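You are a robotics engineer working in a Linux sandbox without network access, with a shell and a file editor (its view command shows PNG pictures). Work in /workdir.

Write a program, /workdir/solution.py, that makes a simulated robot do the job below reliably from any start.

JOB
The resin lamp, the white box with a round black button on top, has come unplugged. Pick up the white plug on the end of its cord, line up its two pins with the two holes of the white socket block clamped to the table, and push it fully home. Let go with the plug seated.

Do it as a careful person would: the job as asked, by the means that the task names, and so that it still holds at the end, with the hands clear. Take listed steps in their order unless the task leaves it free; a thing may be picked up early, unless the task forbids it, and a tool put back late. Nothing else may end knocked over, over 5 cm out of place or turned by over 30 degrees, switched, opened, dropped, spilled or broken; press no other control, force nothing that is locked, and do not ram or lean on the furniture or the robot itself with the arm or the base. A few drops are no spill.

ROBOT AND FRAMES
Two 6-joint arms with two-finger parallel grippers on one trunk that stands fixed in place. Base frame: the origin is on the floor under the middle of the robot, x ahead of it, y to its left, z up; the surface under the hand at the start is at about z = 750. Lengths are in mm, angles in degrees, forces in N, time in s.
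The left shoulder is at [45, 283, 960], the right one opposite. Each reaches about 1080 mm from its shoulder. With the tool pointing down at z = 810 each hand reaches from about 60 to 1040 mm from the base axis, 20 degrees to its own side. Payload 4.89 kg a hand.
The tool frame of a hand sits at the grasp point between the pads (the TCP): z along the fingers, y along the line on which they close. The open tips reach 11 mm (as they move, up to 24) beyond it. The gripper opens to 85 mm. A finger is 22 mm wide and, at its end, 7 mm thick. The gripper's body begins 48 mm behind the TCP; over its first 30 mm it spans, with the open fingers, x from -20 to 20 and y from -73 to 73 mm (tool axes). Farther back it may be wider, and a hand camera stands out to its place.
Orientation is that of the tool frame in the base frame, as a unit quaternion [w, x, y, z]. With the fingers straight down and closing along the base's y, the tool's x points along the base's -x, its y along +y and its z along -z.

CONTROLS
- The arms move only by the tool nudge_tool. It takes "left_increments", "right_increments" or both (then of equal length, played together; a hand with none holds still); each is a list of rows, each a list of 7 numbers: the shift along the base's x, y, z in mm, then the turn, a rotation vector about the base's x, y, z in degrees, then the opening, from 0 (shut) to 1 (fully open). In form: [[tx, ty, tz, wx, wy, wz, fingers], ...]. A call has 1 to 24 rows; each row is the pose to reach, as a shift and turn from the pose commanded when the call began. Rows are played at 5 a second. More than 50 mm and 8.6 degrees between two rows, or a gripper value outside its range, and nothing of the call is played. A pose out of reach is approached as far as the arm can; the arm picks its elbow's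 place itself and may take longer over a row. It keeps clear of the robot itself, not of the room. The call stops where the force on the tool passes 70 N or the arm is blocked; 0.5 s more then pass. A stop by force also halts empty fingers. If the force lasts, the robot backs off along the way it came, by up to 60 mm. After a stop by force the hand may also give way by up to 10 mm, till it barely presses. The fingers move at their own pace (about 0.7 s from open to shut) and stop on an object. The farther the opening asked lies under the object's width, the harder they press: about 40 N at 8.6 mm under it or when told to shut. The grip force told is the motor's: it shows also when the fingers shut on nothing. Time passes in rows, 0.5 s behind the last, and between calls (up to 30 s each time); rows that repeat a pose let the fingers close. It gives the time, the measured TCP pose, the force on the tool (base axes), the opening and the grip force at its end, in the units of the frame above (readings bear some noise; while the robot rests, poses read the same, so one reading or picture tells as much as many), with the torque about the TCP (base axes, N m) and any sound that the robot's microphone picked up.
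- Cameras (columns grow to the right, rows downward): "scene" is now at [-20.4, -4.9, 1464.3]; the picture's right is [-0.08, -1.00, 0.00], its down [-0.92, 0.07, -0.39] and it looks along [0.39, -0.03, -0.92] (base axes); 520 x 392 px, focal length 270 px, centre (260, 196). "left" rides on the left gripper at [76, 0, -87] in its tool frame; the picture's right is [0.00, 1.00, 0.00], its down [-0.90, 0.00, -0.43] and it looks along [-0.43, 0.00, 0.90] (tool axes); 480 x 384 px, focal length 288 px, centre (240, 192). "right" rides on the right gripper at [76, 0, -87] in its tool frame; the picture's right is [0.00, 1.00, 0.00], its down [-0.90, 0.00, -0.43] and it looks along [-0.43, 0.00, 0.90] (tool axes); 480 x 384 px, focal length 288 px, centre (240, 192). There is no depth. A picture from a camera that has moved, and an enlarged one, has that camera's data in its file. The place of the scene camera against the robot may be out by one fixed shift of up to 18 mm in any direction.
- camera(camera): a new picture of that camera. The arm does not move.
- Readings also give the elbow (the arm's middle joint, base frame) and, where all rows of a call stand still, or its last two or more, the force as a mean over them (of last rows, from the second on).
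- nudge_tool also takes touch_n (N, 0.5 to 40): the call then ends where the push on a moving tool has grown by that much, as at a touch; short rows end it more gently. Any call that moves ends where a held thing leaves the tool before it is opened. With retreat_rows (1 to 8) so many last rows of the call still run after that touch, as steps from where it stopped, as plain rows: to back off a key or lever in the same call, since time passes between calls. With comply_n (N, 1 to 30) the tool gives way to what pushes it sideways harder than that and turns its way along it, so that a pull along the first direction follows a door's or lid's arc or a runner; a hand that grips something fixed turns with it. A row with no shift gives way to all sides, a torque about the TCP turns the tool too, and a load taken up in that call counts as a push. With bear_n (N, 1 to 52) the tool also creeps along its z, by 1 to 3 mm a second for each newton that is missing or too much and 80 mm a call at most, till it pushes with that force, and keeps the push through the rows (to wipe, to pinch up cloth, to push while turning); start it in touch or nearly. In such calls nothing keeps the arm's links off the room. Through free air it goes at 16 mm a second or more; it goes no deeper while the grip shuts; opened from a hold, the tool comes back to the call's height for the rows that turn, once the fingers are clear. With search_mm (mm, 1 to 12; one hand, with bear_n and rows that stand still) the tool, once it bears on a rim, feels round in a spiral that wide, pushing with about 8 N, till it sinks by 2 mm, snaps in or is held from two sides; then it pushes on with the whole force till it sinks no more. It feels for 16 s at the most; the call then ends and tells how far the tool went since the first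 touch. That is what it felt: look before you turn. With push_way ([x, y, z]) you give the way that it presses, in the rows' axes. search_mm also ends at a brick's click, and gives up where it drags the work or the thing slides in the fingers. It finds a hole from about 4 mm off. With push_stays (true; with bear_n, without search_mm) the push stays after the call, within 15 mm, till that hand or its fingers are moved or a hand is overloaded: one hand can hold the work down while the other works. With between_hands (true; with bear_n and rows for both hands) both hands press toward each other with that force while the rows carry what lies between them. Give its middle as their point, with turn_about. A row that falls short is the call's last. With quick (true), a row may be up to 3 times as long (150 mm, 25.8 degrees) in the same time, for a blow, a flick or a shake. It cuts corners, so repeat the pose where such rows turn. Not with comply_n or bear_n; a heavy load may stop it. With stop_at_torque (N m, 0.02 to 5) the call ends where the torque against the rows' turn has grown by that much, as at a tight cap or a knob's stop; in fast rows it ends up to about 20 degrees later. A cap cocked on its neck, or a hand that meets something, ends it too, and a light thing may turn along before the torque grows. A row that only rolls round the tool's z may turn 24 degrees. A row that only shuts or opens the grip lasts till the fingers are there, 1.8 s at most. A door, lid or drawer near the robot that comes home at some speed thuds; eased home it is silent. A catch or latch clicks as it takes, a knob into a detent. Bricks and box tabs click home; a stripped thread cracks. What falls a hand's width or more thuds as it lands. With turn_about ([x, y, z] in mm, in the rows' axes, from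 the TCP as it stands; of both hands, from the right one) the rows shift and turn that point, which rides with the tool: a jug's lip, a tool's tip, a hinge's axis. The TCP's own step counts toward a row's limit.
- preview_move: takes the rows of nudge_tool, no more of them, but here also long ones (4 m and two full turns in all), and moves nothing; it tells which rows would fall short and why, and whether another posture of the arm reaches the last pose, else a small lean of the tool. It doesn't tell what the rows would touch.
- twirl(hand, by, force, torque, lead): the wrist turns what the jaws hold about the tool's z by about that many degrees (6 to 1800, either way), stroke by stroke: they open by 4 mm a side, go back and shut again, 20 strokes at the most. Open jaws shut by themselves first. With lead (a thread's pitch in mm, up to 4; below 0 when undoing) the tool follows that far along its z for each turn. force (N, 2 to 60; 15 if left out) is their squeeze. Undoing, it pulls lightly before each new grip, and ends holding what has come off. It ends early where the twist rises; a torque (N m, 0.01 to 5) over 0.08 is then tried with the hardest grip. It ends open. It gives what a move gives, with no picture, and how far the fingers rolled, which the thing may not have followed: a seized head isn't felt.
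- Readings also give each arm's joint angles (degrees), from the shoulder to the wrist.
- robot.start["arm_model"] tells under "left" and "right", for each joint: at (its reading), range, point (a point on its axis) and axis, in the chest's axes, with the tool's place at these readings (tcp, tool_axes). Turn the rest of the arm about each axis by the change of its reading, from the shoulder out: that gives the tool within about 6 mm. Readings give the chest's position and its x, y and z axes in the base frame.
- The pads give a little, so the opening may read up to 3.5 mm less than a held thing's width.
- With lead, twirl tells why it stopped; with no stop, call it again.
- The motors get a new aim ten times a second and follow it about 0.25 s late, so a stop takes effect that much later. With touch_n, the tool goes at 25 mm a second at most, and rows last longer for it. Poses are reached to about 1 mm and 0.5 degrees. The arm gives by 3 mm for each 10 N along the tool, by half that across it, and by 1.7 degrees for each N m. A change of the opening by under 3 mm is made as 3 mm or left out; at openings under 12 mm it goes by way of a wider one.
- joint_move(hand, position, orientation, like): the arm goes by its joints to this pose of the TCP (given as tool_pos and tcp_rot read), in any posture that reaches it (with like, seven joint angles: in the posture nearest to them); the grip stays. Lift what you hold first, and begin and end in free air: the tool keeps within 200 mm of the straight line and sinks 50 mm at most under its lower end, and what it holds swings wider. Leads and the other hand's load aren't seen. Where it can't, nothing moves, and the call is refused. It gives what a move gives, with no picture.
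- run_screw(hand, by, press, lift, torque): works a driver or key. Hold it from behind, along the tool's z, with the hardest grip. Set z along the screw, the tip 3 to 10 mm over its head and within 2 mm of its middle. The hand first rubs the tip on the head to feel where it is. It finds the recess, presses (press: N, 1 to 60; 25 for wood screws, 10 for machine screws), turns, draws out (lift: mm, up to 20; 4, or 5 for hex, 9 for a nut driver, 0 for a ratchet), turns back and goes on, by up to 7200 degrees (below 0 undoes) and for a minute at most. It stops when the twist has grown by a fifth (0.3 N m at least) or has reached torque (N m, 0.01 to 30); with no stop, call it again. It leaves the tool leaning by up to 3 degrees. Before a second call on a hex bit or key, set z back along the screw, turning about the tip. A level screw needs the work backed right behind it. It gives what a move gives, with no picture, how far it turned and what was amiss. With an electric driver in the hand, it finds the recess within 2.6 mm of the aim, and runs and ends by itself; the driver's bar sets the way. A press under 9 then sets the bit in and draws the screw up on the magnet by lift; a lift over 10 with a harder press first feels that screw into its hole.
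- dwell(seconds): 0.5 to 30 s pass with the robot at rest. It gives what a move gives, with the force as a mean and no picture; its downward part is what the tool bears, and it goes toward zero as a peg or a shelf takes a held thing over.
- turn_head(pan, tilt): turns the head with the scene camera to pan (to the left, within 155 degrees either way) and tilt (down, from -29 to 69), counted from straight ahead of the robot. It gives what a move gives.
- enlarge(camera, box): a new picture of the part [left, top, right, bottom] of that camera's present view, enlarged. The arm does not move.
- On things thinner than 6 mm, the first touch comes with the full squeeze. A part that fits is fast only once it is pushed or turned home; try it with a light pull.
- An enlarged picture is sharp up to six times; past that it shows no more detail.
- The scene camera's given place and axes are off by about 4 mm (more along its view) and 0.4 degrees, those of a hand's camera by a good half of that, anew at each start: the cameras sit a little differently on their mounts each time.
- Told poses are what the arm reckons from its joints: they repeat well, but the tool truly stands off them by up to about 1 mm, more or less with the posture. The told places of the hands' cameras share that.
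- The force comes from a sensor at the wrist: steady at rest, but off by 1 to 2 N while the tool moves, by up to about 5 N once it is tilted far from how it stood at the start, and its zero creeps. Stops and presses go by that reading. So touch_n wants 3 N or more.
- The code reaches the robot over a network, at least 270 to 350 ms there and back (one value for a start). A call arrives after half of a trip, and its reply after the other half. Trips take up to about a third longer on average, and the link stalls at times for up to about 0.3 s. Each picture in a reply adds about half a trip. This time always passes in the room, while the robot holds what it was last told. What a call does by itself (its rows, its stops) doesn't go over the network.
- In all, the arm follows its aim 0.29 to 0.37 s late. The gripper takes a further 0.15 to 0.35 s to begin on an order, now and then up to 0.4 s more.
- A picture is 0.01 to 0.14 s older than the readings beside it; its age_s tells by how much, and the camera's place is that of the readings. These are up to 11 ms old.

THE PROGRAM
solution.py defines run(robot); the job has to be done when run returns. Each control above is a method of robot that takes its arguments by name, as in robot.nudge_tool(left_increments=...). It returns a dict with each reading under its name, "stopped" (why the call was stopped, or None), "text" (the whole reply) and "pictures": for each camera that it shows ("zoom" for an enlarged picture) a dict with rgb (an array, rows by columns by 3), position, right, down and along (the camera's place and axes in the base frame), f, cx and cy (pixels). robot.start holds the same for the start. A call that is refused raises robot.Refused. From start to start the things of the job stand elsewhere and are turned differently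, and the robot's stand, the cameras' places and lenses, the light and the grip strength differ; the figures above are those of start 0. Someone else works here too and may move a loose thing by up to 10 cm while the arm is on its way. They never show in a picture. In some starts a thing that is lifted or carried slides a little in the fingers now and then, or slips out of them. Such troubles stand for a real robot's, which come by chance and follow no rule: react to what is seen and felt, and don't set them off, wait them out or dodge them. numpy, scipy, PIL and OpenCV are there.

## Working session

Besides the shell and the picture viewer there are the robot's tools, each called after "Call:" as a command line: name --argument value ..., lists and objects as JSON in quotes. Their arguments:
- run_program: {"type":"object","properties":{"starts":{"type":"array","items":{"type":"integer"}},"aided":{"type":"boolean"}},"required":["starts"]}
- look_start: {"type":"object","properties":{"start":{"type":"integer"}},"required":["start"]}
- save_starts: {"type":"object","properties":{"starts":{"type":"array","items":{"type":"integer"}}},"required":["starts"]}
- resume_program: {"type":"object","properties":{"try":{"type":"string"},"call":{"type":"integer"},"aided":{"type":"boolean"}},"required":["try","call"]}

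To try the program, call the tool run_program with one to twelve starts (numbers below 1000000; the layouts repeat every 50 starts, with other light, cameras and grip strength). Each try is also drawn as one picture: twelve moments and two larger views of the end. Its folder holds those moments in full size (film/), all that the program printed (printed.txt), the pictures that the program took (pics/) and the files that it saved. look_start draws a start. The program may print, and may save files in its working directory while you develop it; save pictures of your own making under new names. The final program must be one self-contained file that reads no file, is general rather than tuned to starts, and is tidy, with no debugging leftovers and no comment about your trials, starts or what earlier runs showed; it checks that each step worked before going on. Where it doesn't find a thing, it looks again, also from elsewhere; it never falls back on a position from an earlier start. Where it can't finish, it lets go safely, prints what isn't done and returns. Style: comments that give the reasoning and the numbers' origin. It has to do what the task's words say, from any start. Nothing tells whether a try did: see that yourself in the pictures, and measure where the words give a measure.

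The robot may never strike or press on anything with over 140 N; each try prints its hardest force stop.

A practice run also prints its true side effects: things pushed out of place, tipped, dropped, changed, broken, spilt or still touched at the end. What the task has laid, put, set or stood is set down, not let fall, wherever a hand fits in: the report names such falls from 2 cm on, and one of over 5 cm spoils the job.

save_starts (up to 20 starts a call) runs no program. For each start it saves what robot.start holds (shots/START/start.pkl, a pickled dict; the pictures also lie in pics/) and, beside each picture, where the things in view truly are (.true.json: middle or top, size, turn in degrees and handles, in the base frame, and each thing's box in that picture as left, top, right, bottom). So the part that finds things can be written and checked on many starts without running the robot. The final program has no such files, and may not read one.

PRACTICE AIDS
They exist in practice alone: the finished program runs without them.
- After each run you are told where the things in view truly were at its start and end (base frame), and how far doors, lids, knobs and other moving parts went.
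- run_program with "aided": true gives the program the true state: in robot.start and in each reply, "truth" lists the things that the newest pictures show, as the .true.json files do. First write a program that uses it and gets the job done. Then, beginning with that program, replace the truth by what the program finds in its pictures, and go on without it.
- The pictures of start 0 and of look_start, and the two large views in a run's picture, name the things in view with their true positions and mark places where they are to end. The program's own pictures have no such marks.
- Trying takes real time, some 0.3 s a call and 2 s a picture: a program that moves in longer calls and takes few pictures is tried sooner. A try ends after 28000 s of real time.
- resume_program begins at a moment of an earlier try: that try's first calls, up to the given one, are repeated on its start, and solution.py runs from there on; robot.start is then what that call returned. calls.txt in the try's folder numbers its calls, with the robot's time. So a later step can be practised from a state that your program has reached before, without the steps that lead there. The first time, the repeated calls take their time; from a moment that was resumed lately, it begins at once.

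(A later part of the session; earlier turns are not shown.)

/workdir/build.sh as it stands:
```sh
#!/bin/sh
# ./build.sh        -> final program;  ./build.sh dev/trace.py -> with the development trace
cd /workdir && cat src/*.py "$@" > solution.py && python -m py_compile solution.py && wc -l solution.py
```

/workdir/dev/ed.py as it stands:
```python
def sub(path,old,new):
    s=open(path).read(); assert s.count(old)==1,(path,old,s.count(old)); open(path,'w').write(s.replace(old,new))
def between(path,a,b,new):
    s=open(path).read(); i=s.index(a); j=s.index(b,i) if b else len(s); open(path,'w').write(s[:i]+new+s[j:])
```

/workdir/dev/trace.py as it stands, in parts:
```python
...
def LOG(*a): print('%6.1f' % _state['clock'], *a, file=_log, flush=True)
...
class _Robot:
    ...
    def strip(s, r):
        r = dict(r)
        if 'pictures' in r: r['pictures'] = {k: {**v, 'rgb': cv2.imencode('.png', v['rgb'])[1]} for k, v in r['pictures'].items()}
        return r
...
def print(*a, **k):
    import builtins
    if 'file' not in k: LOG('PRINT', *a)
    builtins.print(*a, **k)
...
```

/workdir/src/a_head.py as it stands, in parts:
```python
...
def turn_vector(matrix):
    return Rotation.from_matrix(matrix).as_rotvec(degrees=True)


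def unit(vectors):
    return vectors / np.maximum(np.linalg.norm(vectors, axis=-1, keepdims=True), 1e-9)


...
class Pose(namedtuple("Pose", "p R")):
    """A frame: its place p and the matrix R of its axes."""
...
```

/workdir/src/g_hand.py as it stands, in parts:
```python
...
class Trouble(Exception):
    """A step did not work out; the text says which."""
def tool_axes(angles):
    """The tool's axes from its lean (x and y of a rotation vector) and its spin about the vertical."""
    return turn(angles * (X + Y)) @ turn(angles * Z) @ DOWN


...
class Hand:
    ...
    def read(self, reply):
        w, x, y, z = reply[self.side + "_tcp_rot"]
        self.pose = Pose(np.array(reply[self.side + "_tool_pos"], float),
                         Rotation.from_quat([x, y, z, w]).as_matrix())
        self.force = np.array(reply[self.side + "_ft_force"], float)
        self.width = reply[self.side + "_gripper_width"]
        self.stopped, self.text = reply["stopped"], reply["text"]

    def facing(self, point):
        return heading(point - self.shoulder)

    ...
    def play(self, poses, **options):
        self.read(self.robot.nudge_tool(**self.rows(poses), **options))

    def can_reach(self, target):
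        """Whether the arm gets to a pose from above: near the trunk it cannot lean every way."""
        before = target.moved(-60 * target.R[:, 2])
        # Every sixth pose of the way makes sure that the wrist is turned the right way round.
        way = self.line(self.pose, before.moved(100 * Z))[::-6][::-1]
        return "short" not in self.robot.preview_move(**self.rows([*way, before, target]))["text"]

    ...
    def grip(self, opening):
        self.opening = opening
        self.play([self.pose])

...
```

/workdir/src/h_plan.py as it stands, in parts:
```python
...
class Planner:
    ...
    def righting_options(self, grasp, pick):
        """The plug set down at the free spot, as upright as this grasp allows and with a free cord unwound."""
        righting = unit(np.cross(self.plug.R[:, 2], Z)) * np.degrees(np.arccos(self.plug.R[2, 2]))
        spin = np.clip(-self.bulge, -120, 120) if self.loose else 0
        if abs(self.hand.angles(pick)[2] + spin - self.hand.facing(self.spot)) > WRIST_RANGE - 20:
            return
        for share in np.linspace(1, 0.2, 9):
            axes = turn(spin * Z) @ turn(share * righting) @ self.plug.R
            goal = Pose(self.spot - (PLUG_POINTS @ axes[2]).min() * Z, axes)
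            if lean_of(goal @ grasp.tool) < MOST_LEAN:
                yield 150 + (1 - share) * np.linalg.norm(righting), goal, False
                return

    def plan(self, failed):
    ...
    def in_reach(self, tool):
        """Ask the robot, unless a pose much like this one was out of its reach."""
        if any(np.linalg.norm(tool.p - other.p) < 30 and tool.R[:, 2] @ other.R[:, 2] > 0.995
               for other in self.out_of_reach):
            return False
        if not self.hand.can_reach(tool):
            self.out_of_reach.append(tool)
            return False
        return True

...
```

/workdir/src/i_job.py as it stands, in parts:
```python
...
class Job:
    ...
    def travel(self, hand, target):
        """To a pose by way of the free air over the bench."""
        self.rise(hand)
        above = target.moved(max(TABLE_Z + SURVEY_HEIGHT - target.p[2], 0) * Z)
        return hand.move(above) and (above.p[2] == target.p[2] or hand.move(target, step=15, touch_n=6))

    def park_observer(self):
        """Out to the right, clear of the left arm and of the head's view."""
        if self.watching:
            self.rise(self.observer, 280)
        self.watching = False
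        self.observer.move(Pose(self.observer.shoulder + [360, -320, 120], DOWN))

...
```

```bash
cd /workdir && cat src/d_plug.py src/e_cord.py src/f_room.py
```

```text
# ---------------------------------------------------------------- the plug

EDGE_DIRECTIONS = 12
SURE_SUPPORT = 0.85                  # no need to look for a better fit than this
FREE = [5, 5, 5, 15, 15, 15]         # spread of a pose that the pictures alone decide
FIXED = [0.01] * 6
GOOD_SUPPORT = 0.68                  # a true fit has 0.8 to 1 of its outline on edges, a false one under 0.55


def plug_outlines(view, pose, parts=(BODY_POINTS, SLEEVE_POINTS)):
    """The silhouettes of the plug's parts, less where they overlap."""
    found = [outline_of(view, pose, cloud, 1.5 * view.scale(pose.p)) for cloud in parts]
    return [visible_part(view, pose, outline, [polygon for other, polygon in found if other is not outline])
            for outline, _ in found]


def body_outline(view, pose):
    return plug_outlines(view, pose, [BODY_POINTS])


def outlines_with_pins(view, pose):
    """Body and pins, for a held plug: a finger may hide the sleeve."""
    return plug_outlines(view, pose, [SLEEVE_POINTS, BODY_POINTS, *PINS])[1:]


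def plug_candidates(view, socket):
    """White lumps of the plug's size in a wide picture from above, likeliest first."""
    step, reach = 3.0, 420.0         # the cord, about 300 mm long, starts 180 mm from the socket
    white, shown, points = view.hide(socket, SOCKET_BOXES).plan(whiteness(view), socket.p - 15 * Z, reach, step)
    white = white * shown
    # The darker half of the surroundings counts, since the lamp may be close by.
    radius = np.hypot(*np.mgrid[-12:13, -12:13]) * step
    around = ndimage.percentile_filter(white, 55, footprint=np.abs(radius - 34) < step / 2)
    score = disc_mean(white, 0, 17 / step) - around - 0.5 * disc_mean(white, 28 / step, 40 / step)
    score[np.linalg.norm(points - socket.p, axis=2) > reach] = 0
    return [points[i] for i in peaks(score, 19, 8) if score[i] > 0.1]


def edge_maps(view, pixel):
    """For each edge direction, a map (one cell to pixel pixels) of how clear an edge lies nearby."""
    gx, gy = (cv2.Sobel(view.log, cv2.CV_32F, *order) / 4 for order in ((1, 0), (0, 1)))
    size = tuple((view.size / pixel).astype(int))
    spread = cv2.getStructuringElement(cv2.MORPH_ELLIPSE, (2 * int(pixel) + 1,) * 2)
    maps = []
    for cos, sin, _ in circle(1, 2 * EDGE_DIRECTIONS)[:EDGE_DIRECTIONS]:
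        across = np.linalg.norm(cos * gx + sin * gy, axis=2)
        along = np.linalg.norm(cos * gy - sin * gx, axis=2)
        strength = np.maximum(across - 2 * along - 2 * view.grain, 0).astype(np.float32)
        clear = cv2.dilate(strength / (strength + 12 * view.grain), spread)
        small = cv2.GaussianBlur(cv2.resize(clear, size, interpolation=cv2.INTER_AREA), (0, 0), 1.0)
        maps.append(np.pad(small, 1))
    return np.array(maps)


def body_edges(view, centre, turns):
    """For each of many turns of the body: points on the six straight edges of its silhouette.

    Returns their pixels relative to the centre's, their direction's number and their weight.
    """
    eye = (view.camera.p - centre) @ turns
    inner, along = BODY - ROUNDING, np.linspace(-0.9, 0.9, 4)
    points = []
    for axis, side in itertools.product(np.eye(3), (-1, 1)):
        touch = 0
        for _ in range(3):           # where the plane through the eye touches the rounded edge
            normal = side * unit(np.cross(axis, eye - touch))
            touch = np.sign(normal) * inner + ROUNDING * normal
        points.append(touch[:, None] + along[:, None] * inner * axis)
    pixels = view.project(np.einsum("nij,enkj->neki", turns, np.array(points)) + centre)
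    side = pixels[:, :, -1] - pixels[:, :, 0]
    direction = np.round(np.arctan2(-side[..., 0], side[..., 1]) / np.pi * EDGE_DIRECTIONS).astype(int)
    length = np.linalg.norm(side, axis=2)
    return ((pixels - view.project(centre)).reshape(len(turns), -1, 2),
            np.repeat(direction % EDGE_DIRECTIONS, len(along), 1),
            np.repeat(length / length.sum(1, keepdims=True), len(along), 1) / len(along))


def rough_poses(views, centres, turns, count):
    """Of all these places and turns of the body, the few distinct ones that match the edges best."""
    middle = centres.mean(0)
    score = np.zeros((len(centres), len(turns)))
    for view in views:
        pixel = 1.2 * view.scale(middle)
        maps = edge_maps(view, pixel)
        offsets, direction, weight = body_edges(view, middle, turns)
        for row, centre in zip(score, centres):
            at = (view.project(centre) + offsets * (view.scale(centre) / view.scale(middle))) / pixel + 1
            u, v = (np.clip(at[..., k].astype(int), 0, maps.shape[2 - k] - 1) for k in (0, 1))
            row += (maps[direction, v, u] * weight).sum(1)
    found = []
    for index in np.argsort(-score, axis=None)[:600]:
        i, j = np.unravel_index(index, score.shape)
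        # The bare body looks the same after a half turn about any of its axes.
        if all(np.linalg.norm(centres[i] - pose.p) > 5 or np.abs((turns[j] * pose.R).sum(0)).min() < 0.95
               for pose in found):
            found.append(Pose(centres[i], turns[j]))
            if len(found) == count:
                break
    return found


@functools.lru_cache(maxsize=None)
def all_turns(step):
    """The body's turns, about step degrees apart, without those that look alike."""
    turns = []
    for tilt in np.arange(0, 90.1, step):
        for way in circle(tilt, max(1, round(360 * np.sin(np.radians(tilt)) / step))):
            turns += [turn(way) @ turn(spin * Z) for spin in np.arange(0, 180, step)]
    return np.array(turns)


def by_whiteness(views, centres):
    """These places, first those where the body's core is white, and its surroundings least so, in all views."""
    score = 0
    for view in views:
        shrink = 1.5 * view.scale(centres.mean(0))
        white = cv2.resize(whiteness(view), None, fx=1 / shrink, fy=1 / shrink, interpolation=cv2.INTER_AREA)
        lump = disc_mean(white, 0, 19 / 1.5) - 0.7 * disc_mean(white, 25 / 1.5, 31 / 1.5)
        score = score + ndimage.map_coordinates(lump, (view.project(centres) / shrink).T[::-1], order=1)
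    return centres[np.argsort(-score)]


def best_of(fits):
    return max(fits, key=lambda found: found[1])


def find_body(views, centres):
    """The body's pose at one of these places, and its support."""
    centres = by_whiteness(views, centres)
    # Whiteness is a quick guide on the table, but none where the plug lies on something white.
    for part in (centres[:250], centres[:3000]):
        body, support = best_of(fit(body_outline, pose, views, (4, 3, 2, 1.5, 0.8), FREE)
                                for pose in rough_poses(views, part, all_turns(15), 5))
        if support > SURE_SUPPORT:
            break
    return body, support


def find_plug(views, guess, table_z):
    """The plug's pose from close pictures taken from several sides, and its support."""
    line = np.arange(-20, 21, 2.5)
    body, _ = find_body(views, guess + grid(line, line, np.arange(-28, 29, 4)))
    # Only the sleeve, which sits off the middle, and the table, which the pins
    # cannot be under, tell the body's four look-alike turns apart.
    poses = [body] + [body @ Pose(np.zeros(3), turn(180 * axis)) for axis in (X, Y, Z)]
    poses = [pose for pose in poses if pose(PLUG_POINTS)[:, 2].min() > table_z - 5] or poses
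    plug, _ = best_of(fit(plug_outlines, pose, views, (0.8, 0.6), FREE) for pose in poses)
    # Each view is judged by itself, as the arm's error of up to a millimetre differs between them.
    return plug, np.mean([fit(plug_outlines, plug, [view], (1.2, 0.8, 0.6), [0.7] * 3 + [0.5] * 3)[1] for view in views])


# ---------------------------------------------------------------- the cord

CORD_RADIUS = 3.5
CORD_STEP = 6.0


def cord_likeness(views, socket, points, ways):
    """From 0 to 1: how well the views show a white line through each point along its way."""
    likeness, looks = [], 0
    for view in views:
        pixels = view.project(points)
        across = unit(view.project(points + ways) - pixels)[:, ::-1] * [1, -1] * view.scale(points)[:, None]
        offsets = CORD_RADIUS * np.array([-1.7, -0.5, 0, 0.5, 1.7])
        white = sample(view.log, pixels[:, None] + offsets[:, None] * across[:, None]).min(2)
        sight = unit(view.camera.p - points)
        shown = view.shows(pixels, 6) & (clearance(socket, points + grid((12, 24, 36))[:, None] * sight).min(0) > 0)
        likeness.append(shown * np.clip((white[:, 1:4].mean(1) - white[:, ::4].max(1)) / 0.25, 0, 1))
        looks = looks + shown
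    # The best view is left out: alone it would agree with every point on its ray.
    return (np.sum(likeness, 0) - np.max(likeness, 0)) / np.maximum(looks - 1, 2)


def follow_cord(views, socket, plug):
    """Points along the cord from the plug on, as far as it shows (a beam search in space)."""
    bends = np.concatenate([np.zeros((1, 3)), circle(0.25, 6), circle(0.55, 12)])
    paths, ways, scores = plug(CORD_END)[None, None], -plug.R[None, :, 1], np.zeros(1)
    best, best_score = paths[0], 0.0
    for _ in range(60):
        side = unit(np.cross(ways, Z + 0.01 * X))
        ways = unit(ways[:, None] + bends[:, :1] * side[:, None]
                    + bends[:, 1:2] * np.cross(ways, side)[:, None]).reshape(-1, 3)
        paths = np.repeat(paths, len(bends), 0)
        ends = paths[:, -1] + CORD_STEP * ways
        # A step pays if a quarter of the views agree; bends and climbs cost a little.
        scores = ((scores[:, None] - 0.7 * (bends ** 2).sum(1)).ravel() - 0.3 * ways[:, 2] ** 2
                  + cord_likeness(views, socket, ends, ways) - 0.25)
        scores[(clearance(socket, ends) < 0) | (ends[:, 2] > socket.p[2] + 40)] = -np.inf
        # The search must not turn round and run back along the same stretch.
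        scores[(np.linalg.norm((paths[:, :-4] - ends[:, None])[..., :2], axis=2) < 10).any(1)] = -np.inf
        order = np.argsort(-scores)
        _, first = np.unique((ends[order] / 2.5).round(), axis=0, return_index=True)
        keep = order[np.sort(first)[:120]]
        paths, ways, scores = np.concatenate([paths, ends[:, None]], 1)[keep], ways[keep], scores[keep]
        if scores[0] > best_score:
            best, best_score = paths[0], scores[0]
        elif scores[0] < best_score - 3:
            break
    return best


def runs_under_block(views, socket):
    """Whether the cord is caught under the block: a white line then meets its foot at a steep angle."""
    wall = box_points(*SOCKET_BOXES[1], 2)
    foot = wall[np.abs(wall[:, 2] + FACE_HEIGHT - CORD_RADIUS) < 1]
    ways = np.concatenate([unit(circle(1, 24) + rise * Z) for rise in (0, 0.3)])
    foot, ways = np.repeat(foot, len(ways), 0), np.tile(ways, (len(foot), 1))
    steep = box_distance(foot + 20 * ways, *SOCKET_BOXES[1]) > 12
    likeness = [cord_likeness(views, socket, socket(foot + out * ways), ways @ socket.R.T) for out in range(5, 22, 4)]
    # The three poorest of the five points count: a cord has over 0.6 there, other things under 0.3.
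    return np.sort(likeness, 0)[:3].mean(0)[steep].max() > 0.45

# ---------------------------------------------------------------- the hand and the room round it

def tip_reach(width):
    """How far the finger tips reach beyond the TCP: 11 mm open, 24.5 shut, on an arc between."""
    return 24.5 - 13.3 * (width / 85) ** 2.7


def finger_boxes(width):
    """Both fingers in the tool frame, measured in side views: pad, its back, knuckle, links."""
    y, tip = width / 2, tip_reach(width)
    right = np.array([((-11, y, tip - 38), (11, y + 7, tip)),
                      ((-7.5, y + 7, tip - 44), (7.5, y + 13.5, tip - 6)),
                      ((-15, y - 4, tip - 58), (15, y + 33, tip - 43)),
                      ((-18, y / 2, -55), (18, min(y + 40, 75), tip - 58)),
                      ((-18, 10, -90), (18, 72, -55))])
    left = right.copy()
    left[:, :, 1] = -right[:, ::-1, 1]
    return [*right, *left]


HAND_BOXES = (((-18, -42, -97), (18, 42, -48)),          # palm
              ((58, -13, -112), (96, 13, -76)),          # camera
              ((-56, -15, -120), (-33, 15, -80)),        # cable box
              ((-42, -42, -200), (42, 42, -97)))         # body and wrist


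@functools.lru_cache(maxsize=None)
def hand_points(width):
    """Points on the hand, dense on the fingers, which come closest to things."""
    boxes = [(box, 4 if box[1][2] > 0 else 7) for box in finger_boxes(width)]
    return np.concatenate([box_points(*box, step) for box, step in boxes + [(box, 12) for box in HAND_BOXES]])


def agreement(views, centre, reach, step):
    """For each point of a level square: how well the views agree on the pattern there, up to 1."""
    total = squares = looks = 0
    for view in views:
        plan, shown, _ = view.plan(view.log, centre, reach, step)
        pattern = plan - cv2.GaussianBlur(plan, (0, 0), 1.6)
        contrast = np.sqrt(cv2.blur((pattern ** 2).sum(2), (5, 5)) + (0.5 * view.grain) ** 2 + 0.01 ** 2)
        shown = cv2.erode(shown.astype(np.uint8), np.ones((7, 7), np.uint8))
        pattern *= (shown / contrast)[..., None]
        total, squares, looks = total + pattern, squares + pattern ** 2, looks + shown
    # The mean correlation of all pairs of views; fewer than four views count for less.
    return cv2.blur((total ** 2 - squares).sum(2), (5, 5)) / np.maximum(looks * (looks - 1.0), 10)


class Room:
    """What stands round the plug, other than its cord and the socket block.

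    Pictures from several places agree on an edge only at its true height. All
    under such an edge is taken as solid.
    """

    REACH, STEP = 150.0, 2.0

    def __init__(self, views, socket, plug, cord):
        line = np.arange(-self.REACH, self.REACH + 1, self.STEP)
        levels = np.arange(0, 170, 2 * self.STEP)
        middle = np.append(plug.p[:2], socket.p[2] - FACE_HEIGHT)
        score = np.array([agreement(views, middle + z * Z, self.REACH, self.STEP) for z in levels])
        heights = levels[score.argmax(0)]
        tops = (middle + grid(line, line, (0,))).reshape(*heights.shape, 3) + heights[..., None] * Z
        # Bright things smear out by about 12 mm. Specks of a few cells are chance matches.
        known = np.min([KDTree(cord).query(tops)[0] - CORD_RADIUS, clearance(socket, tops),
                        box_distance(plug.inverse()(tops), *PLUG_BOX)], 0)
        found = (score.max(0) > 0.45) & (known > 12) & (np.abs(tops - middle)[..., :2].max(2) < self.REACH - 9)
        patches = ndimage.label(found, np.ones((3, 3)))[0]
        found &= np.bincount(patches.ravel())[patches] >= 8
        self.tops = tops[found]
        self.corner, self.cell = middle - self.REACH * (X + Y), self.STEP * np.array([1, 1, 2])
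        solid = levels <= np.where(found, heights, 0)[..., None]
        self.distances = ndimage.distance_transform_edt(~solid, self.cell)

    def clearance(self, points):
        return ndimage.map_coordinates(self.distances, ((points - self.corner) / self.cell).T, order=0, cval=60)
```

```bash
cd /workdir && cat dev/trace.py dev/drop.py br.sh tr.sh dev/prev.py; ls
```

```text
# ================= DEV TRACE (not part of the final program)
import pickle, time
np.set_printoptions(precision=1, suppress=True, linewidth=200)
_log = open('trace.txt', 'w'); _replies = []; _state = {'clock': 0, 'truth': None}
def LOG(*a): print('%6.1f' % _state['clock'], *a, file=_log, flush=True)
def PZ(p): return f"{p.p} hd{heading(p.R[:,0]):.1f} z{(p.R[:2,2]*57.3)}"
class _Robot:
    def __init__(s, r): s.r = r; s.start = r.start; s.Refused = r.Refused; _replies.append(('start', {}, s.strip(r.start)))
    def strip(s, r):
        r = dict(r)
        if 'pictures' in r: r['pictures'] = {k: {**v, 'rgb': cv2.imencode('.png', v['rgb'])[1]} for k, v in r['pictures'].items()}
        return r
    def __getattr__(s, name):
        def call(**kw):
            r = getattr(s.r, name)(**kw); _replies.append((name, kw, s.strip(r))); _state['clock'] = r.get('clock', _state['clock'])
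            if name == 'nudge_tool':
                h = 'left' if 'left_increments' in kw else 'right'
                extra = [l for l in r['text'].split('\n') if not l.startswith(('left_', 'right_', 'chest', 'head', 'clock', 'stopped', 'left joints', 'right joints', 'stops so far'))]
                o = {k: v for k, v in kw.items() if 'incr' not in k}
                if o or r['stopped'] or extra or r[h + '_gripper_force'] > 5:
                    LOG(f'  #{len(_replies)-1}', h[0], len(kw[h + '_increments']), o, r[h + '_tool_pos'], 'F', r[h + '_ft_force'], 'T', r[h + '_wrist_torque'], 'w', r[h + '_gripper_width'], r[h + '_gripper_force'], (r['stopped'] or '')[:90], extra or '')
            return r
        return call
def _wrap(cls, name, after):
    f = getattr(cls, name) if cls else globals()[name]
    def g(*a, **k):
        r = f(*a, **k); after(r, *a); return r
    g.__name__ = name
    setattr(cls, name, g) if cls else globals().__setitem__(name, g)
_wrap(Job, 'measure_socket', lambda r, j, g: LOG('socket', r, j.socket and PZ(j.socket), 'mount', j.hand.view.mount.round(2)))
_wrap(None, 'find_plug', lambda r, v, g, z: LOG('find_plug', g, PZ(r[0]), round(r[1], 2)))
_wrap(None, 'find_body', lambda r, v, c: LOG('look', r[0].p.round(), round(r[1], 2)) if len(v) == 1 else None)
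_wrap(Planner, 'plan', lambda p, s, f: LOG('plan caught', s.caught, len(s.cord) * 6, 'bulge', round(s.bulge), 'w', p.grasp.width, p.grasp.opening, 'cost', p.grasp.cost, round(s.picking_cost(p.grasp, p.pick), 1), 'tips', p.grasp.tool(tip_reach(p.grasp.width) * Z), 'pick', s.hand.angles(p.pick), 'place', s.hand.angles(p.goal @ p.grasp.tool), 'cord', round(heading(-p.goal.R[:, 1])), p.seat))
def _grip(r, j, g):
    r = r or 0; d = g.tool @ j.held; P = j.hand.pose @ j.held
    LOG('grip', round(r, 2), 'slid', d.p, turn_vector(d.R), 'tips', j.socket.inverse()(P(PIN_MIDDLE)), 'tilt', P.R[:2, 2] * 57.3, 'hd', round(heading(P.R[:, 0]), 1), 'side' if j.watching else '')
_wrap(Job, 'check_grip', _grip)
_wrap(Hand, 'can_reach', lambda r, h, t: None if r else LOG('  PRINT out of reach', t.p, h.angles(t)))
_wrap(Job, 'seen_gap', lambda r, *a: LOG('seen_gap', round(r, 2)))
_wrap(Hand, 'move', lambda r, h, t, *a: None if r else LOG('  move fell short', h.side, np.array(h.pose.gap(t))))
_fit = fit
def fit(o, pose, views, reaches, *a):
    r = _fit(o, pose, views, reaches, *a)
    if len(views) == 1 and o in (plug_outlines, socket_outlines) and len(reaches) > 3: LOG('  fit', o.__name__, round(r[1], 2), r[0].p - pose.p, views[0].mount if o is socket_outlines else '')
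    return r
_run = run
def print(*a, **k):
    import builtins
    if 'file' not in k: LOG('PRINT', *a)
    builtins.print(*a, **k)
def run(robot):
    try: _run(_Robot(robot))
    finally:
        LOG('cpu', round(time.process_time())); pickle.dump(_replies, open('replies.pkl', 'wb'))

# DEV fault injection: lets the plug fall once near the socket, to exercise the recovery
_bring=Job.bring; _done=[]
def bring(self, plug, grasp, most=10.0):
    phase=PHASES[int(self.robot.start['left_tool_pos'][0]*10)%len(PHASES)]
    now=self.hand.pose@self.held; tips=self.socket.inverse()(plug(PIN_MIDDLE))
    if not _done and np.linalg.norm(tips[:2])<1 and (phase!='low' or self.watching):
        _done.append(1)
        share={'low':1,'hover':1,'edge':.55,'near':.8}[phase]
        _bring(self, Pose(now.p+share*(plug.p-now.p),plug.R), grasp, most)
        LOG('PRINT DROP',phase,self.socket.inverse()((self.hand.pose@self.held)(PIN_MIDDLE)))
        self.hand.grip(70); self.hand.play([self.hand.pose]*4)
        self.hand.width=0; self.check_grip(grasp)
    return _bring(self, plug, grasp, most)
Job.bring=bring
PHASES=['low','hover','edge','near']
#!/bin/sh
# ./br.sh run [lines] [from-pattern]: brief trace of all tries of a run
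for d in runs/$1_start*; do echo "== $d"; sed -n "/${3:-.}/,\$p" $d/trace.txt | awk '/ look /{s=s" "$NF; next} {if(s)print "   looks"s; s=""; print}' | grep "looks\|find_plug\|plan \|stopped in\|heard\|seen_gap\|PRINT\|grip 0\.[0-6]" | sed -e 's/stopped in row \([0-9]*\) (left hand): /STOP\1 /; s/the force on the tool changed.*/touch/; s/, / /g; s/  */ /g; s/ T \[[^]]*\]//; s/find_plug \[[^]]*\]/found/; s/.push_way.: \[0 0 -1\]//' | head -${2:-16} | cut -c1-170; done
#!/bin/sh
# ./tr.sh run_folder [from] [to]: compact trace
grep -v "fit socket\|fell short" runs/$1/trace.txt | sed -e 's/stopped in row \([0-9]*\) (left hand): /STOP\1 /; s/the force on the tool changed.*/touch/; s/, / /g; s/  */ /g' | sed -n "${2:-1},${3:-60}p" | cut -c1-200

def _do(self):
    hand=self.hand; self.park_observer()
    def pv(stops):
        poses=[]; at=hand.pose
        for s in stops:
            L=hand.line(at,s,step=1000); poses+=L[len(L)-1::-6][::-1]; at=s
        rows = [[*map(float, pose.p - hand.pose.p), *map(float, turn_vector(pose.R @ hand.pose.R.T)), .7] for pose in poses]
        t=time.time(); r=self.robot.preview_move(left_increments=rows); return r,len(rows),time.time()-t
    for p,a in (((305,60,820),(0,0,0)),((255,136,825),(-30,0,-90)),((335,150,795),(-29,-16,119))):
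        P=Pose(np.array(p,float),tool_axes(np.array(a,float)))
        r,n,t=pv([P.moved(150*Z),P]); LOG(n,t,{k:v for k,v in r.items() if k!='pictures'})
    for p in ((255,110,820),(255,10,820),(305,60,820),(355,110,820),(255,190,795),(255,-70,795),(480,-215,795)):
        s=''
        for ang in range(0,360,45):
            for lean in (15,30,42):
                P=Pose(np.array(p,float),tool_axes(lean*turn(ang*Z)@X))
                r,n,t=pv([P.moved(150*Z),P]); s+='x' if 'short' in r['text'].split('\n')[0] and 'short by' in r['text'] else '.'
            s+=' '
        LOG(p,s)
Job.do=_do
__pycache__
br.sh
build.sh
dev
devlib.py
e1.py
e2.py
e3.py
e4.py
e5.py
mont.py
mt.py
pics
runs
shots
solution.py
src
src_v011
src_v016
start0
surv
tab.py
tr.sh
v1.py
```

```bash
cd /workdir && python - <<'EOF'
exec(open('dev/ed.py').read())
between('src/g_hand.py','    def rows(self, poses):','    def play(self','''    def rows(self, poses):
        """A call's rows for these poses. They count from the measured pose, so errors don't add up."""
        rows, last = [], np.zeros(3)
        for pose in poses:
            vector = turn_vector(pose.R @ self.pose.R.T)
            # Past half a turn the shortest rotation vector flips over: go on the same way round instead.
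            last = min(vector, vector - 360 * unit(vector), key=lambda way: np.linalg.norm(way - last))
            rows.append([*map(float, pose.p - self.pose.p), *map(float, last), min(self.opening / 85, 1.0)])
        return {self.side + "_increments": rows}

''')
EOF
cat dev/ed.py; sed -n '/def rows/,/def move/p' src/g_hand.py
cat > dev/prev.py <<'EOF'

def _do(self):
    hand=self.hand; self.park_observer()
    for start in (135,-135):
        p=np.array([420,100,955.])
        self.travel(hand,Pose(p,tool_axes((hand.facing(p)+start)*Z)))
        for q in ((420,100,790),(305,60,820)):
            q=np.array(q,float)
            for lean in ((0,0),(30,0),(-30,0),(0,30),(0,-30)):
                s=''; why=set()
                for spin in range(-160,161,40):
                    P=Pose(q,tool_axes(np.array([*lean,hand.facing(q)+spin],float)))
                    ok=hand.can_reach(P); s+='.' if ok else 'x'
                    if not ok: why.add(_replies[-1][2]['text'][:260])
                LOG('R',start,q,lean,s,list(why)[:1])
Job.do=_do
EOF
./build.sh dev/trace.py dev/prev.py
```

```text
def sub(path,old,new):
    s=open(path).read(); assert s.count(old)==1,(path,old,s.count(old)); open(path,'w').write(s.replace(old,new))
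def between(path,a,b,new):
    s=open(path).read(); i=s.index(a); j=s.index(b,i) if b else len(s); open(path,'w').write(s[:i]+new+s[j:])
    def rows(self, poses):
        """A call's rows for these poses. They count from the measured pose, so errors don't add up."""
        rows, last = [], np.zeros(3)
        for pose in poses:
            vector = turn_vector(pose.R @ self.pose.R.T)
            # Past half a turn the shortest rotation vector flips over: go on the same way round instead.
            last = min(vector, vector - 360 * unit(vector), key=lambda way: np.linalg.norm(way - last))
            rows.append([*map(float, pose.p - self.pose.p), *map(float, last), min(self.opening / 85, 1.0)])
        return {self.side + "_increments": rows}

    def play(self, poses, **options):
        self.read(self.robot.nudge_tool(**self.rows(poses), **options))

    def can_reach(self, target):
        """Whether the arm gets to a pose from above: near the trunk it cannot lean every way."""
        before = target.moved(-60 * target.R[:, 2])
        # Every sixth pose of the way makes sure that the wrist is turned the right way round.
        way = self.line(self.pose, before.moved(100 * Z))[::-6][::-1]
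        return "short" not in self.robot.preview_move(**self.rows([*way, before, target]))["text"]

    def move(self, target, pivot=np.zeros(3), step=40.0, **options):
1379 solution.py
```

Call:
run_program --starts '[0]'

```text
start 0: the program ran to its end; ended at 91 s after 185 calls; force stops 0; side effects: none; picture: runs/021_start0/film.png
truly, at the start (base frame, mm): resin lamp plug middle [513.0, -11.0, 771.0], turned -123.0 degrees; socket middle [355.0, 10.0, 782.0], turned 90.0 degrees; clay roller crank middle [684.0, 143.0, 874.0], turned to 0.0 degrees (shut 0.0, open 360.0); resin lamp button middle [490.0, -190.0, 843.0], slid to -0.0 (shut 0.0, open 2.0); back roller middle [656.0, 95.0, 855.0], turned to 0.0 degrees (shut 0.0, open 360.0); resin lamp middle [455.0, -240.0, 795.0], turned 90.0 degrees; resin pot lid middle [578.0, -359.0, 779.0], turned 90.0 degrees; resin lamp drawer middle [492.0, -240.0, 774.0], slid to 0.0 (shut 0.0, open 100.0); resin pot middle [578.0, -359.0, 765.0], turned 90.0 degrees; rinsing cup middle [725.0, -322.0, 788.0], turned 90.0 degrees; green paint pot lid middle [601.0, -419.0, 779.0], turned 90.0 degrees; green paint pot middle [601.0, -419.0, 765.0], turned 90.0 degrees; sponge middle [665.0, -85.0, 766.0]; yellow clay ball middle [684.0, -400.0, 763.0]; banding wheel plate middle [435.0, -465.0, 800.0], turned to -0.0 degrees (shut 0.0, open 360.0); blue paint pot lid middle [572.0, -488.0, 779.0], turned 90.0 degrees
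truly, at the end (base frame, mm): resin lamp plug middle [513.0, -11.0, 771.0], turned -123.0 degrees; socket middle [355.0, 10.0, 782.0], turned 90.0 degrees; paint brush middle [391.0, -606.0, 837.0], turned 90.0 degrees; paint brush middle [426.0, -635.0, 837.0], turned 90.0 degrees; paint brush middle [384.0, -650.0, 838.0], turned 91.0 degrees; resin lamp cord middle [413.0, -53.0, 763.0]; back roller middle [656.0, 95.0, 855.0], turned to 0.0 degrees (shut 0.0, open 360.0); clay roller crank middle [684.0, 143.0, 874.0], turned to 0.0 degrees (shut 0.0, open 360.0); brush cup middle [400.0, -630.0, 795.0], turned 90.0 degrees; banding wheel plate middle [435.0, -465.0, 800.0], turned to -0.0 degrees (shut 0.0, open 360.0); resin lamp button middle [490.0, -190.0, 843.0], slid to -0.0 (shut 0.0, open 2.0); ball modelling tool middle [587.0, -734.0, 825.0], turned 116.0 degrees; cone modelling tool middle [597.0, -727.0, 826.0], turned 129.0 degrees; yellow paint pot lid middle [585.0, -600.0, 779.0], turned 90.0 degrees; banding wheel middle [435.0, -465.0, 770.0], turned 90.0 degrees; sponge middle [665.0, -85.0, 766.0]
truly, parts that move: clay roller crank turns from 0 (shut) to 360 (open) degrees: 0 at the start, 0 to 0 on the way, 0 at the end; resin lamp button slides from 0 (shut) to 2 (open) mm: -0 at the start, -0 to -0 on the way, -0 at the end; back roller turns from 0 (shut) to 360 (open) degrees: 0 at the start, 0 to 0 on the way, 0 at the end; resin lamp drawer slides from 0 (shut) to 100 (open) mm: 0 at the start, 0 to 0 on the way, 0 at the end; banding wheel plate turns from 0 (shut) to 360 (open) degrees: -0 at the start, -0 to -0 on the way, -0 at the end
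The plug is home.
```

```bash
cd /workdir && grep " R " runs/021_start0/trace.txt | cut -c1-330
```

```text
   7.4 R 135 [420. 100. 790.] (0, 0) ......... []
   7.4 R 135 [420. 100. 790.] (30, 0) ........x ['left hand would fall short: row 3 (row 3: joint 6 at its end (1 is at the shoulder); short by 70.0 mm and 2.0 degrees; another posture of the arm reaches the last pose)']
   7.4 R 135 [420. 100. 790.] (-30, 0) x........ ['left hand would fall short: row 8, 9, 10 (row 8: joint 6 at its end (1 is at the shoulder); short by 2.0 mm and 4.0 degrees; another posture of the arm reaches the last pose)']
   7.4 R 135 [420. 100. 790.] (0, 30) ......... []
   7.4 R 135 [420. 100. 790.] (0, -30) ......... []
   7.4 R 135 [305.  60. 820.] (0, 0) ......... []
   7.4 R 135 [305.  60. 820.] (30, 0) ......... []
   7.4 R 135 [305.  60. 820.] (-30, 0) x........ ['left hand would fall short: row 8, 9, 10 (row 8: joint 6 at its end (1 is at the shoulder); short by 2.0 mm and 6.0 degrees; another posture of the arm reaches the last pose)']
   7.4 R 135 [305.  60. 820.] (0, 30) ......... []
   7.4 R 135 [305.  60. 820.] (0, -30) ......... []
  53.4 R -135 [420. 100. 790.] (0, 0) ......... []
  53.4 R -135 [420. 100. 790.] (30, 0) ........x ['left hand would fall short: row 9 (row 9: joint 6 at its end (1 is at the shoulder); short by 70.0 mm and 2.0 degrees; another posture of the arm reaches the last pose)']
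  53.4 R -135 [420. 100. 790.] (-30, 0) x........ ['left hand would fall short: row 2, 3, 4 (row 2: joint 6 at its end (1 is at the shoulder); short by 4.0 mm and 3.0 degrees; another posture of the arm reaches the last pose)']
  53.4 R -135 [420. 100. 790.] (0, 30) ......... []
  53.4 R -135 [420. 100. 790.] (0, -30) ......... []
  53.4 R -135 [305.  60. 820.] (0, 0) ......... []
  53.4 R -135 [305.  60. 820.] (30, 0) ......... []
  53.4 R -135 [305.  60. 820.] (-30, 0) x........ ['left hand would fall short: row 2, 3, 4 (row 2: joint 6 at its end (1 is at the shoulder); short by 14.0 mm and 6.0 degrees; another posture of the arm reaches the last pose)']
  53.4 R -135 [305.  60. 820.] (0, 30) ......... []
  53.4 R -135 [305.  60. 820.] (0, -30) ......... []
```

```bash
cd /workdir && python - <<'EOF'
exec(open('dev/ed.py').read())
sub('src/h_plan.py','''        if any(np.linalg.norm(tool.p - other.p) < 30 and tool.R[:, 2] @ other.R[:, 2] > 0.995
               for other in self.out_of_reach):
''','''        if any(distance < 30 and angle < 6 for distance, angle in map(tool.gap, self.out_of_reach)):
''')
sub('src/h_plan.py','''                yield 150 + (1 - share) * np.linalg.norm(righting), goal, False
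                return
''','''                yield 150 + (1 - share) * np.linalg.norm(righting), goal, False
''')
EOF
cat dev/t_plan.py; ./build.sh dev/trace.py; time python dev/t_plan.py 0 4 5 10 13 19 24 26 2>&1 | cut -c1-220
```

```text
exec(open('dev/common.py').read())
for k in sys.argv[1:]:
    S,plug,cord,views,sv=frozen(k); t=time.time(); P=Planner(Arm(),S,plug,views,sv); t1=time.time()
    p=P.plan([]); g=p.grasp
    print(k,S.inverse()(plug.p).round(),'hd',round(heading(plug.R[:,0])),(plug.R[:2,2]*57).round(),'C' if P.caught else 'F','w',g.width,g.opening,'cost',round(g.cost),round(P.picking_cost(g,p.pick)),'tips',g.tool(tip_reach(g.width)*Z).round(),'pick',P.hand.angles(p.pick).round(),'place',P.hand.angles(p.goal@g.tool).round(),'cord',round(heading(-p.goal.R[:,1])),p.seat,'t %.1f %.1f'%(t1-t,time.time()-t1))
1361 solution.py
0 [158. -21. -12.] hd -123 [ 0. -1.] C w 36.0 58.0 cost 0 0 tips [ 0.  0. -6.] pick [  1.   0. -33.] place [  -0.    0. -180.] cord 0 True t 1.4 0.1
4 [ 56. -73. -15.] hd 172 [-41.  -5.] C w 40.0 54.0 cost 16 0 tips [-16.   0.  -5.] pick [  6. -31.  -3.] place [ 15.  -0. -90.] cord 0 True t 1.5 0.0
5 [ 47. -82. -17.] hd -91 [-32.   1.] F w 40.0 48.0 cost 24 19 tips [19.  0. -1.] pick [-17. -33. -96.] place [15. -0. 90.] cord 0 True t 2.8 0.2
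10 [228. -17. -12.] hd -165 [ 0. -1.] F w 40.0 62.0 cost 12 0 tips [16.  0. -5.] pick [   5.  -14. -165.] place [-15.   0.  90.] cord 0 True t 2.4 0.2
13 [ 70.   5. -12.] hd 17 [-1.  3.] C w 40.0 62.0 cost 8 0 tips [17.  0. -6.] pick [  -3.   -1. -163.] place [ -0.   0. -90.] cord 0 True t 1.2 0.2
19 [198. -73. -20.] hd 119 [32. 18.] F w 36.0 58.0 cost 6 24 tips [ 0. -3. -5.] pick [  -5.    9. -151.] place [-0. 30.  0.] cord -180 True t 2.3 0.2
24 [ 236. -223.  -14.] hd -34 [12. 17.] F w 40.0 62.0 cost 8 0 tips [17.  0. -6.] pick [-18.  12. -34.] place [-0.  0. 90.] cord 0 True t 2.3 0.2
26 [ 17.  82. -12.] hd 48 [-2. -3.] C w 40.0 62.0 cost 8 0 tips [17.  0. -6.] pick [   3.   -2. -132.] place [  0.  -0. -90.] cord 0 True t 1.4 0.2
real	0m17.846s
user	0m17.802s
sys	0m0.212s
```

```bash
cd /workdir && cp -r src src_v021 && cat > build.sh <<'EOF'
#!/bin/sh
# ./build.sh        -> final program;  ./build.sh dev/trace.py -> with the development trace
cd /workdir && python - src/*.py "$@" <<'PY'
import sys
open('solution.py','w').write('\n\n\n'.join(open(f).read().strip('\n') for f in sys.argv[1:])+'\n')
PY
python -m py_compile solution.py && wc -l solution.py
EOF
./build.sh && awk 'length>118{print FILENAME":"FNR": "length}' src/*.py; python -m pyflakes solution.py 2>&1 | head; python - <<'EOF'
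import ast,re,collections
s=open('/workdir/solution.py').read()
t=ast.parse(s)
names=[n.name for n in ast.walk(t) if isinstance(n,(ast.FunctionDef,ast.ClassDef))]
for n in t.body:
    if isinstance(n,ast.Assign):
        names+= [x.id for tg in n.targets for x in ast.walk(tg) if isinstance(x,ast.Name)]
names+=list({n.attr for n in ast.walk(t) if isinstance(n,ast.Attribute) and isinstance(n.ctx,ast.Store)})
for n in names:
    c=len(re.findall(r'\b'+n+r'\b',s))
    if c<2: print('unused',n)
EOF
cat dev/common.py
```

```text
1307 solution.py
src/d_plug.py:150: 121
src/g_hand.py:61: 125
src/h_plan.py:28: 120
src/h_plan.py:171: 119
src/h_plan.py:186: 120
python3.13: No module named pyflakes
unused __call__
unused __matmul__
import pickle,json,time,glob,sys
exec(''.join(open(f).read() for f in sorted(glob.glob('src/*.py'))))
np.set_printoptions(precision=2,suppress=True,linewidth=170)
def draw_plug(v,pose,fx=1,outl=None):
    im=cv2.resize(v.rgb,None,fx=fx,fy=fx,interpolation=cv2.INTER_CUBIC)
    for o in (outl or plug_outlines)(v,pose):
        for q in v.project(pose(o.points)): cv2.circle(im,tuple(int(a) for a in np.round(((q+.5)*fx-.5)*16)),20,(255,0,0),-1,cv2.LINE_AA,4)
    if outl is None:
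      for q in v.project(pose(np.concatenate(PINS)[::6])): cv2.circle(im,tuple(int(a) for a in np.round(q*fx)),2,(0,255,0),-1)
    return im
def show(ims,cols,name='pics/a.png',fx=1):
    ims=[cv2.resize(i,ims[0].shape[1::-1]) for i in ims]
    while len(ims)%cols: ims.append(ims[0]*0)
    M=np.vstack([np.hstack(ims[i:i+cols]) for i in range(0,len(ims),cols)])
    cv2.imwrite(name,cv2.resize(M,None,fx=fx,fy=fx,interpolation=cv2.INTER_AREA)[:,:,::-1])
def survey(s):
    L=pickle.load(open(f'runs/007_start{s}/log.pkl','rb'))
    T={t['name']:t for t in L[0]['truth']}; m=np.zeros(6)
    zz=[View(r['pictures']['zoom'],m) for r in L[1:] if 'zoom' in r['pictures']]
    full=[View(r['pictures']['left'],m) for r in L[1:] if 'left' in r['pictures']]
    for v in full: v.hide(v.told@Pose(np.array([76,0,-85.5]),np.array([[0,1,0],[-.903,0,-.43],[-.43,0,.903]]).T).inverse(),finger_boxes(85))
    S=np.array(T['socket']['centre'])+[0,0,11]
    P,sup=fit(socket_outlines,Pose(S,np.eye(3)),zz[5:],[5,4,2.5,1.5,.8,.8],[5,5,1.5,.01,.01,5],[1.5]*3+[.2]*3)
    return L,T,zz,full,P
def unpack(d):
    p,R=d['told']; v=View(dict(rgb=cv2.imdecode(d['png'],1),position=p,right=R[:,0],down=R[:,1],along=R[:,2],f=d['f'],cx=d['centre'][0]+.5,cy=d['centre'][1]+.5),d['mount'])
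    v.unhidden=cv2.imdecode(d['unhidden'],0); return v
def frozen(k):
    d=pickle.load(open(f'surv/{k}.pkl','rb')); return Pose(*d['socket']),Pose(*d['plug']),d['cord'],[unpack(v) for v in d['views']],[unpack(v) for v in d['sviews']]
class Arm(Hand):
    def __init__(s): s.shoulder=np.array([45.,283,960])
    def can_reach(s,t): return True
```

```bash
cd /workdir && cat > dev/stuck.py <<'EOF'
# DEV fault injection: leaves the plug part way in the socket once, to exercise the recovery
_push=Job.push; _press=Job.press_home; _n={'push':0,'press':0}
def push(self, force, **o):
    if force==40 and not _n['push']:
        _n['push']=1; _n['mode']=MODES[int(self.robot.start['left_tool_pos'][0]*10)%len(MODES)]
        LOG('PRINT INJECT',_n['mode'])
        if _n['mode']=='slip':
            self.hand.grip(self.hand.width+16); self.held=None
            raise Trouble('injected slip')
        return
    return _push(self, force, **o)
def press(self,gap):
    _n['press']+=1
    if _n.get('mode')=='stuck' and _n['press']<=2: return
    return _press(self,gap)
Job.push=push; Job.press_home=press
MODES=['slip','stuck']
EOF
./build.sh dev/trace.py dev/stuck.py
```

```text
1382 solution.py
```

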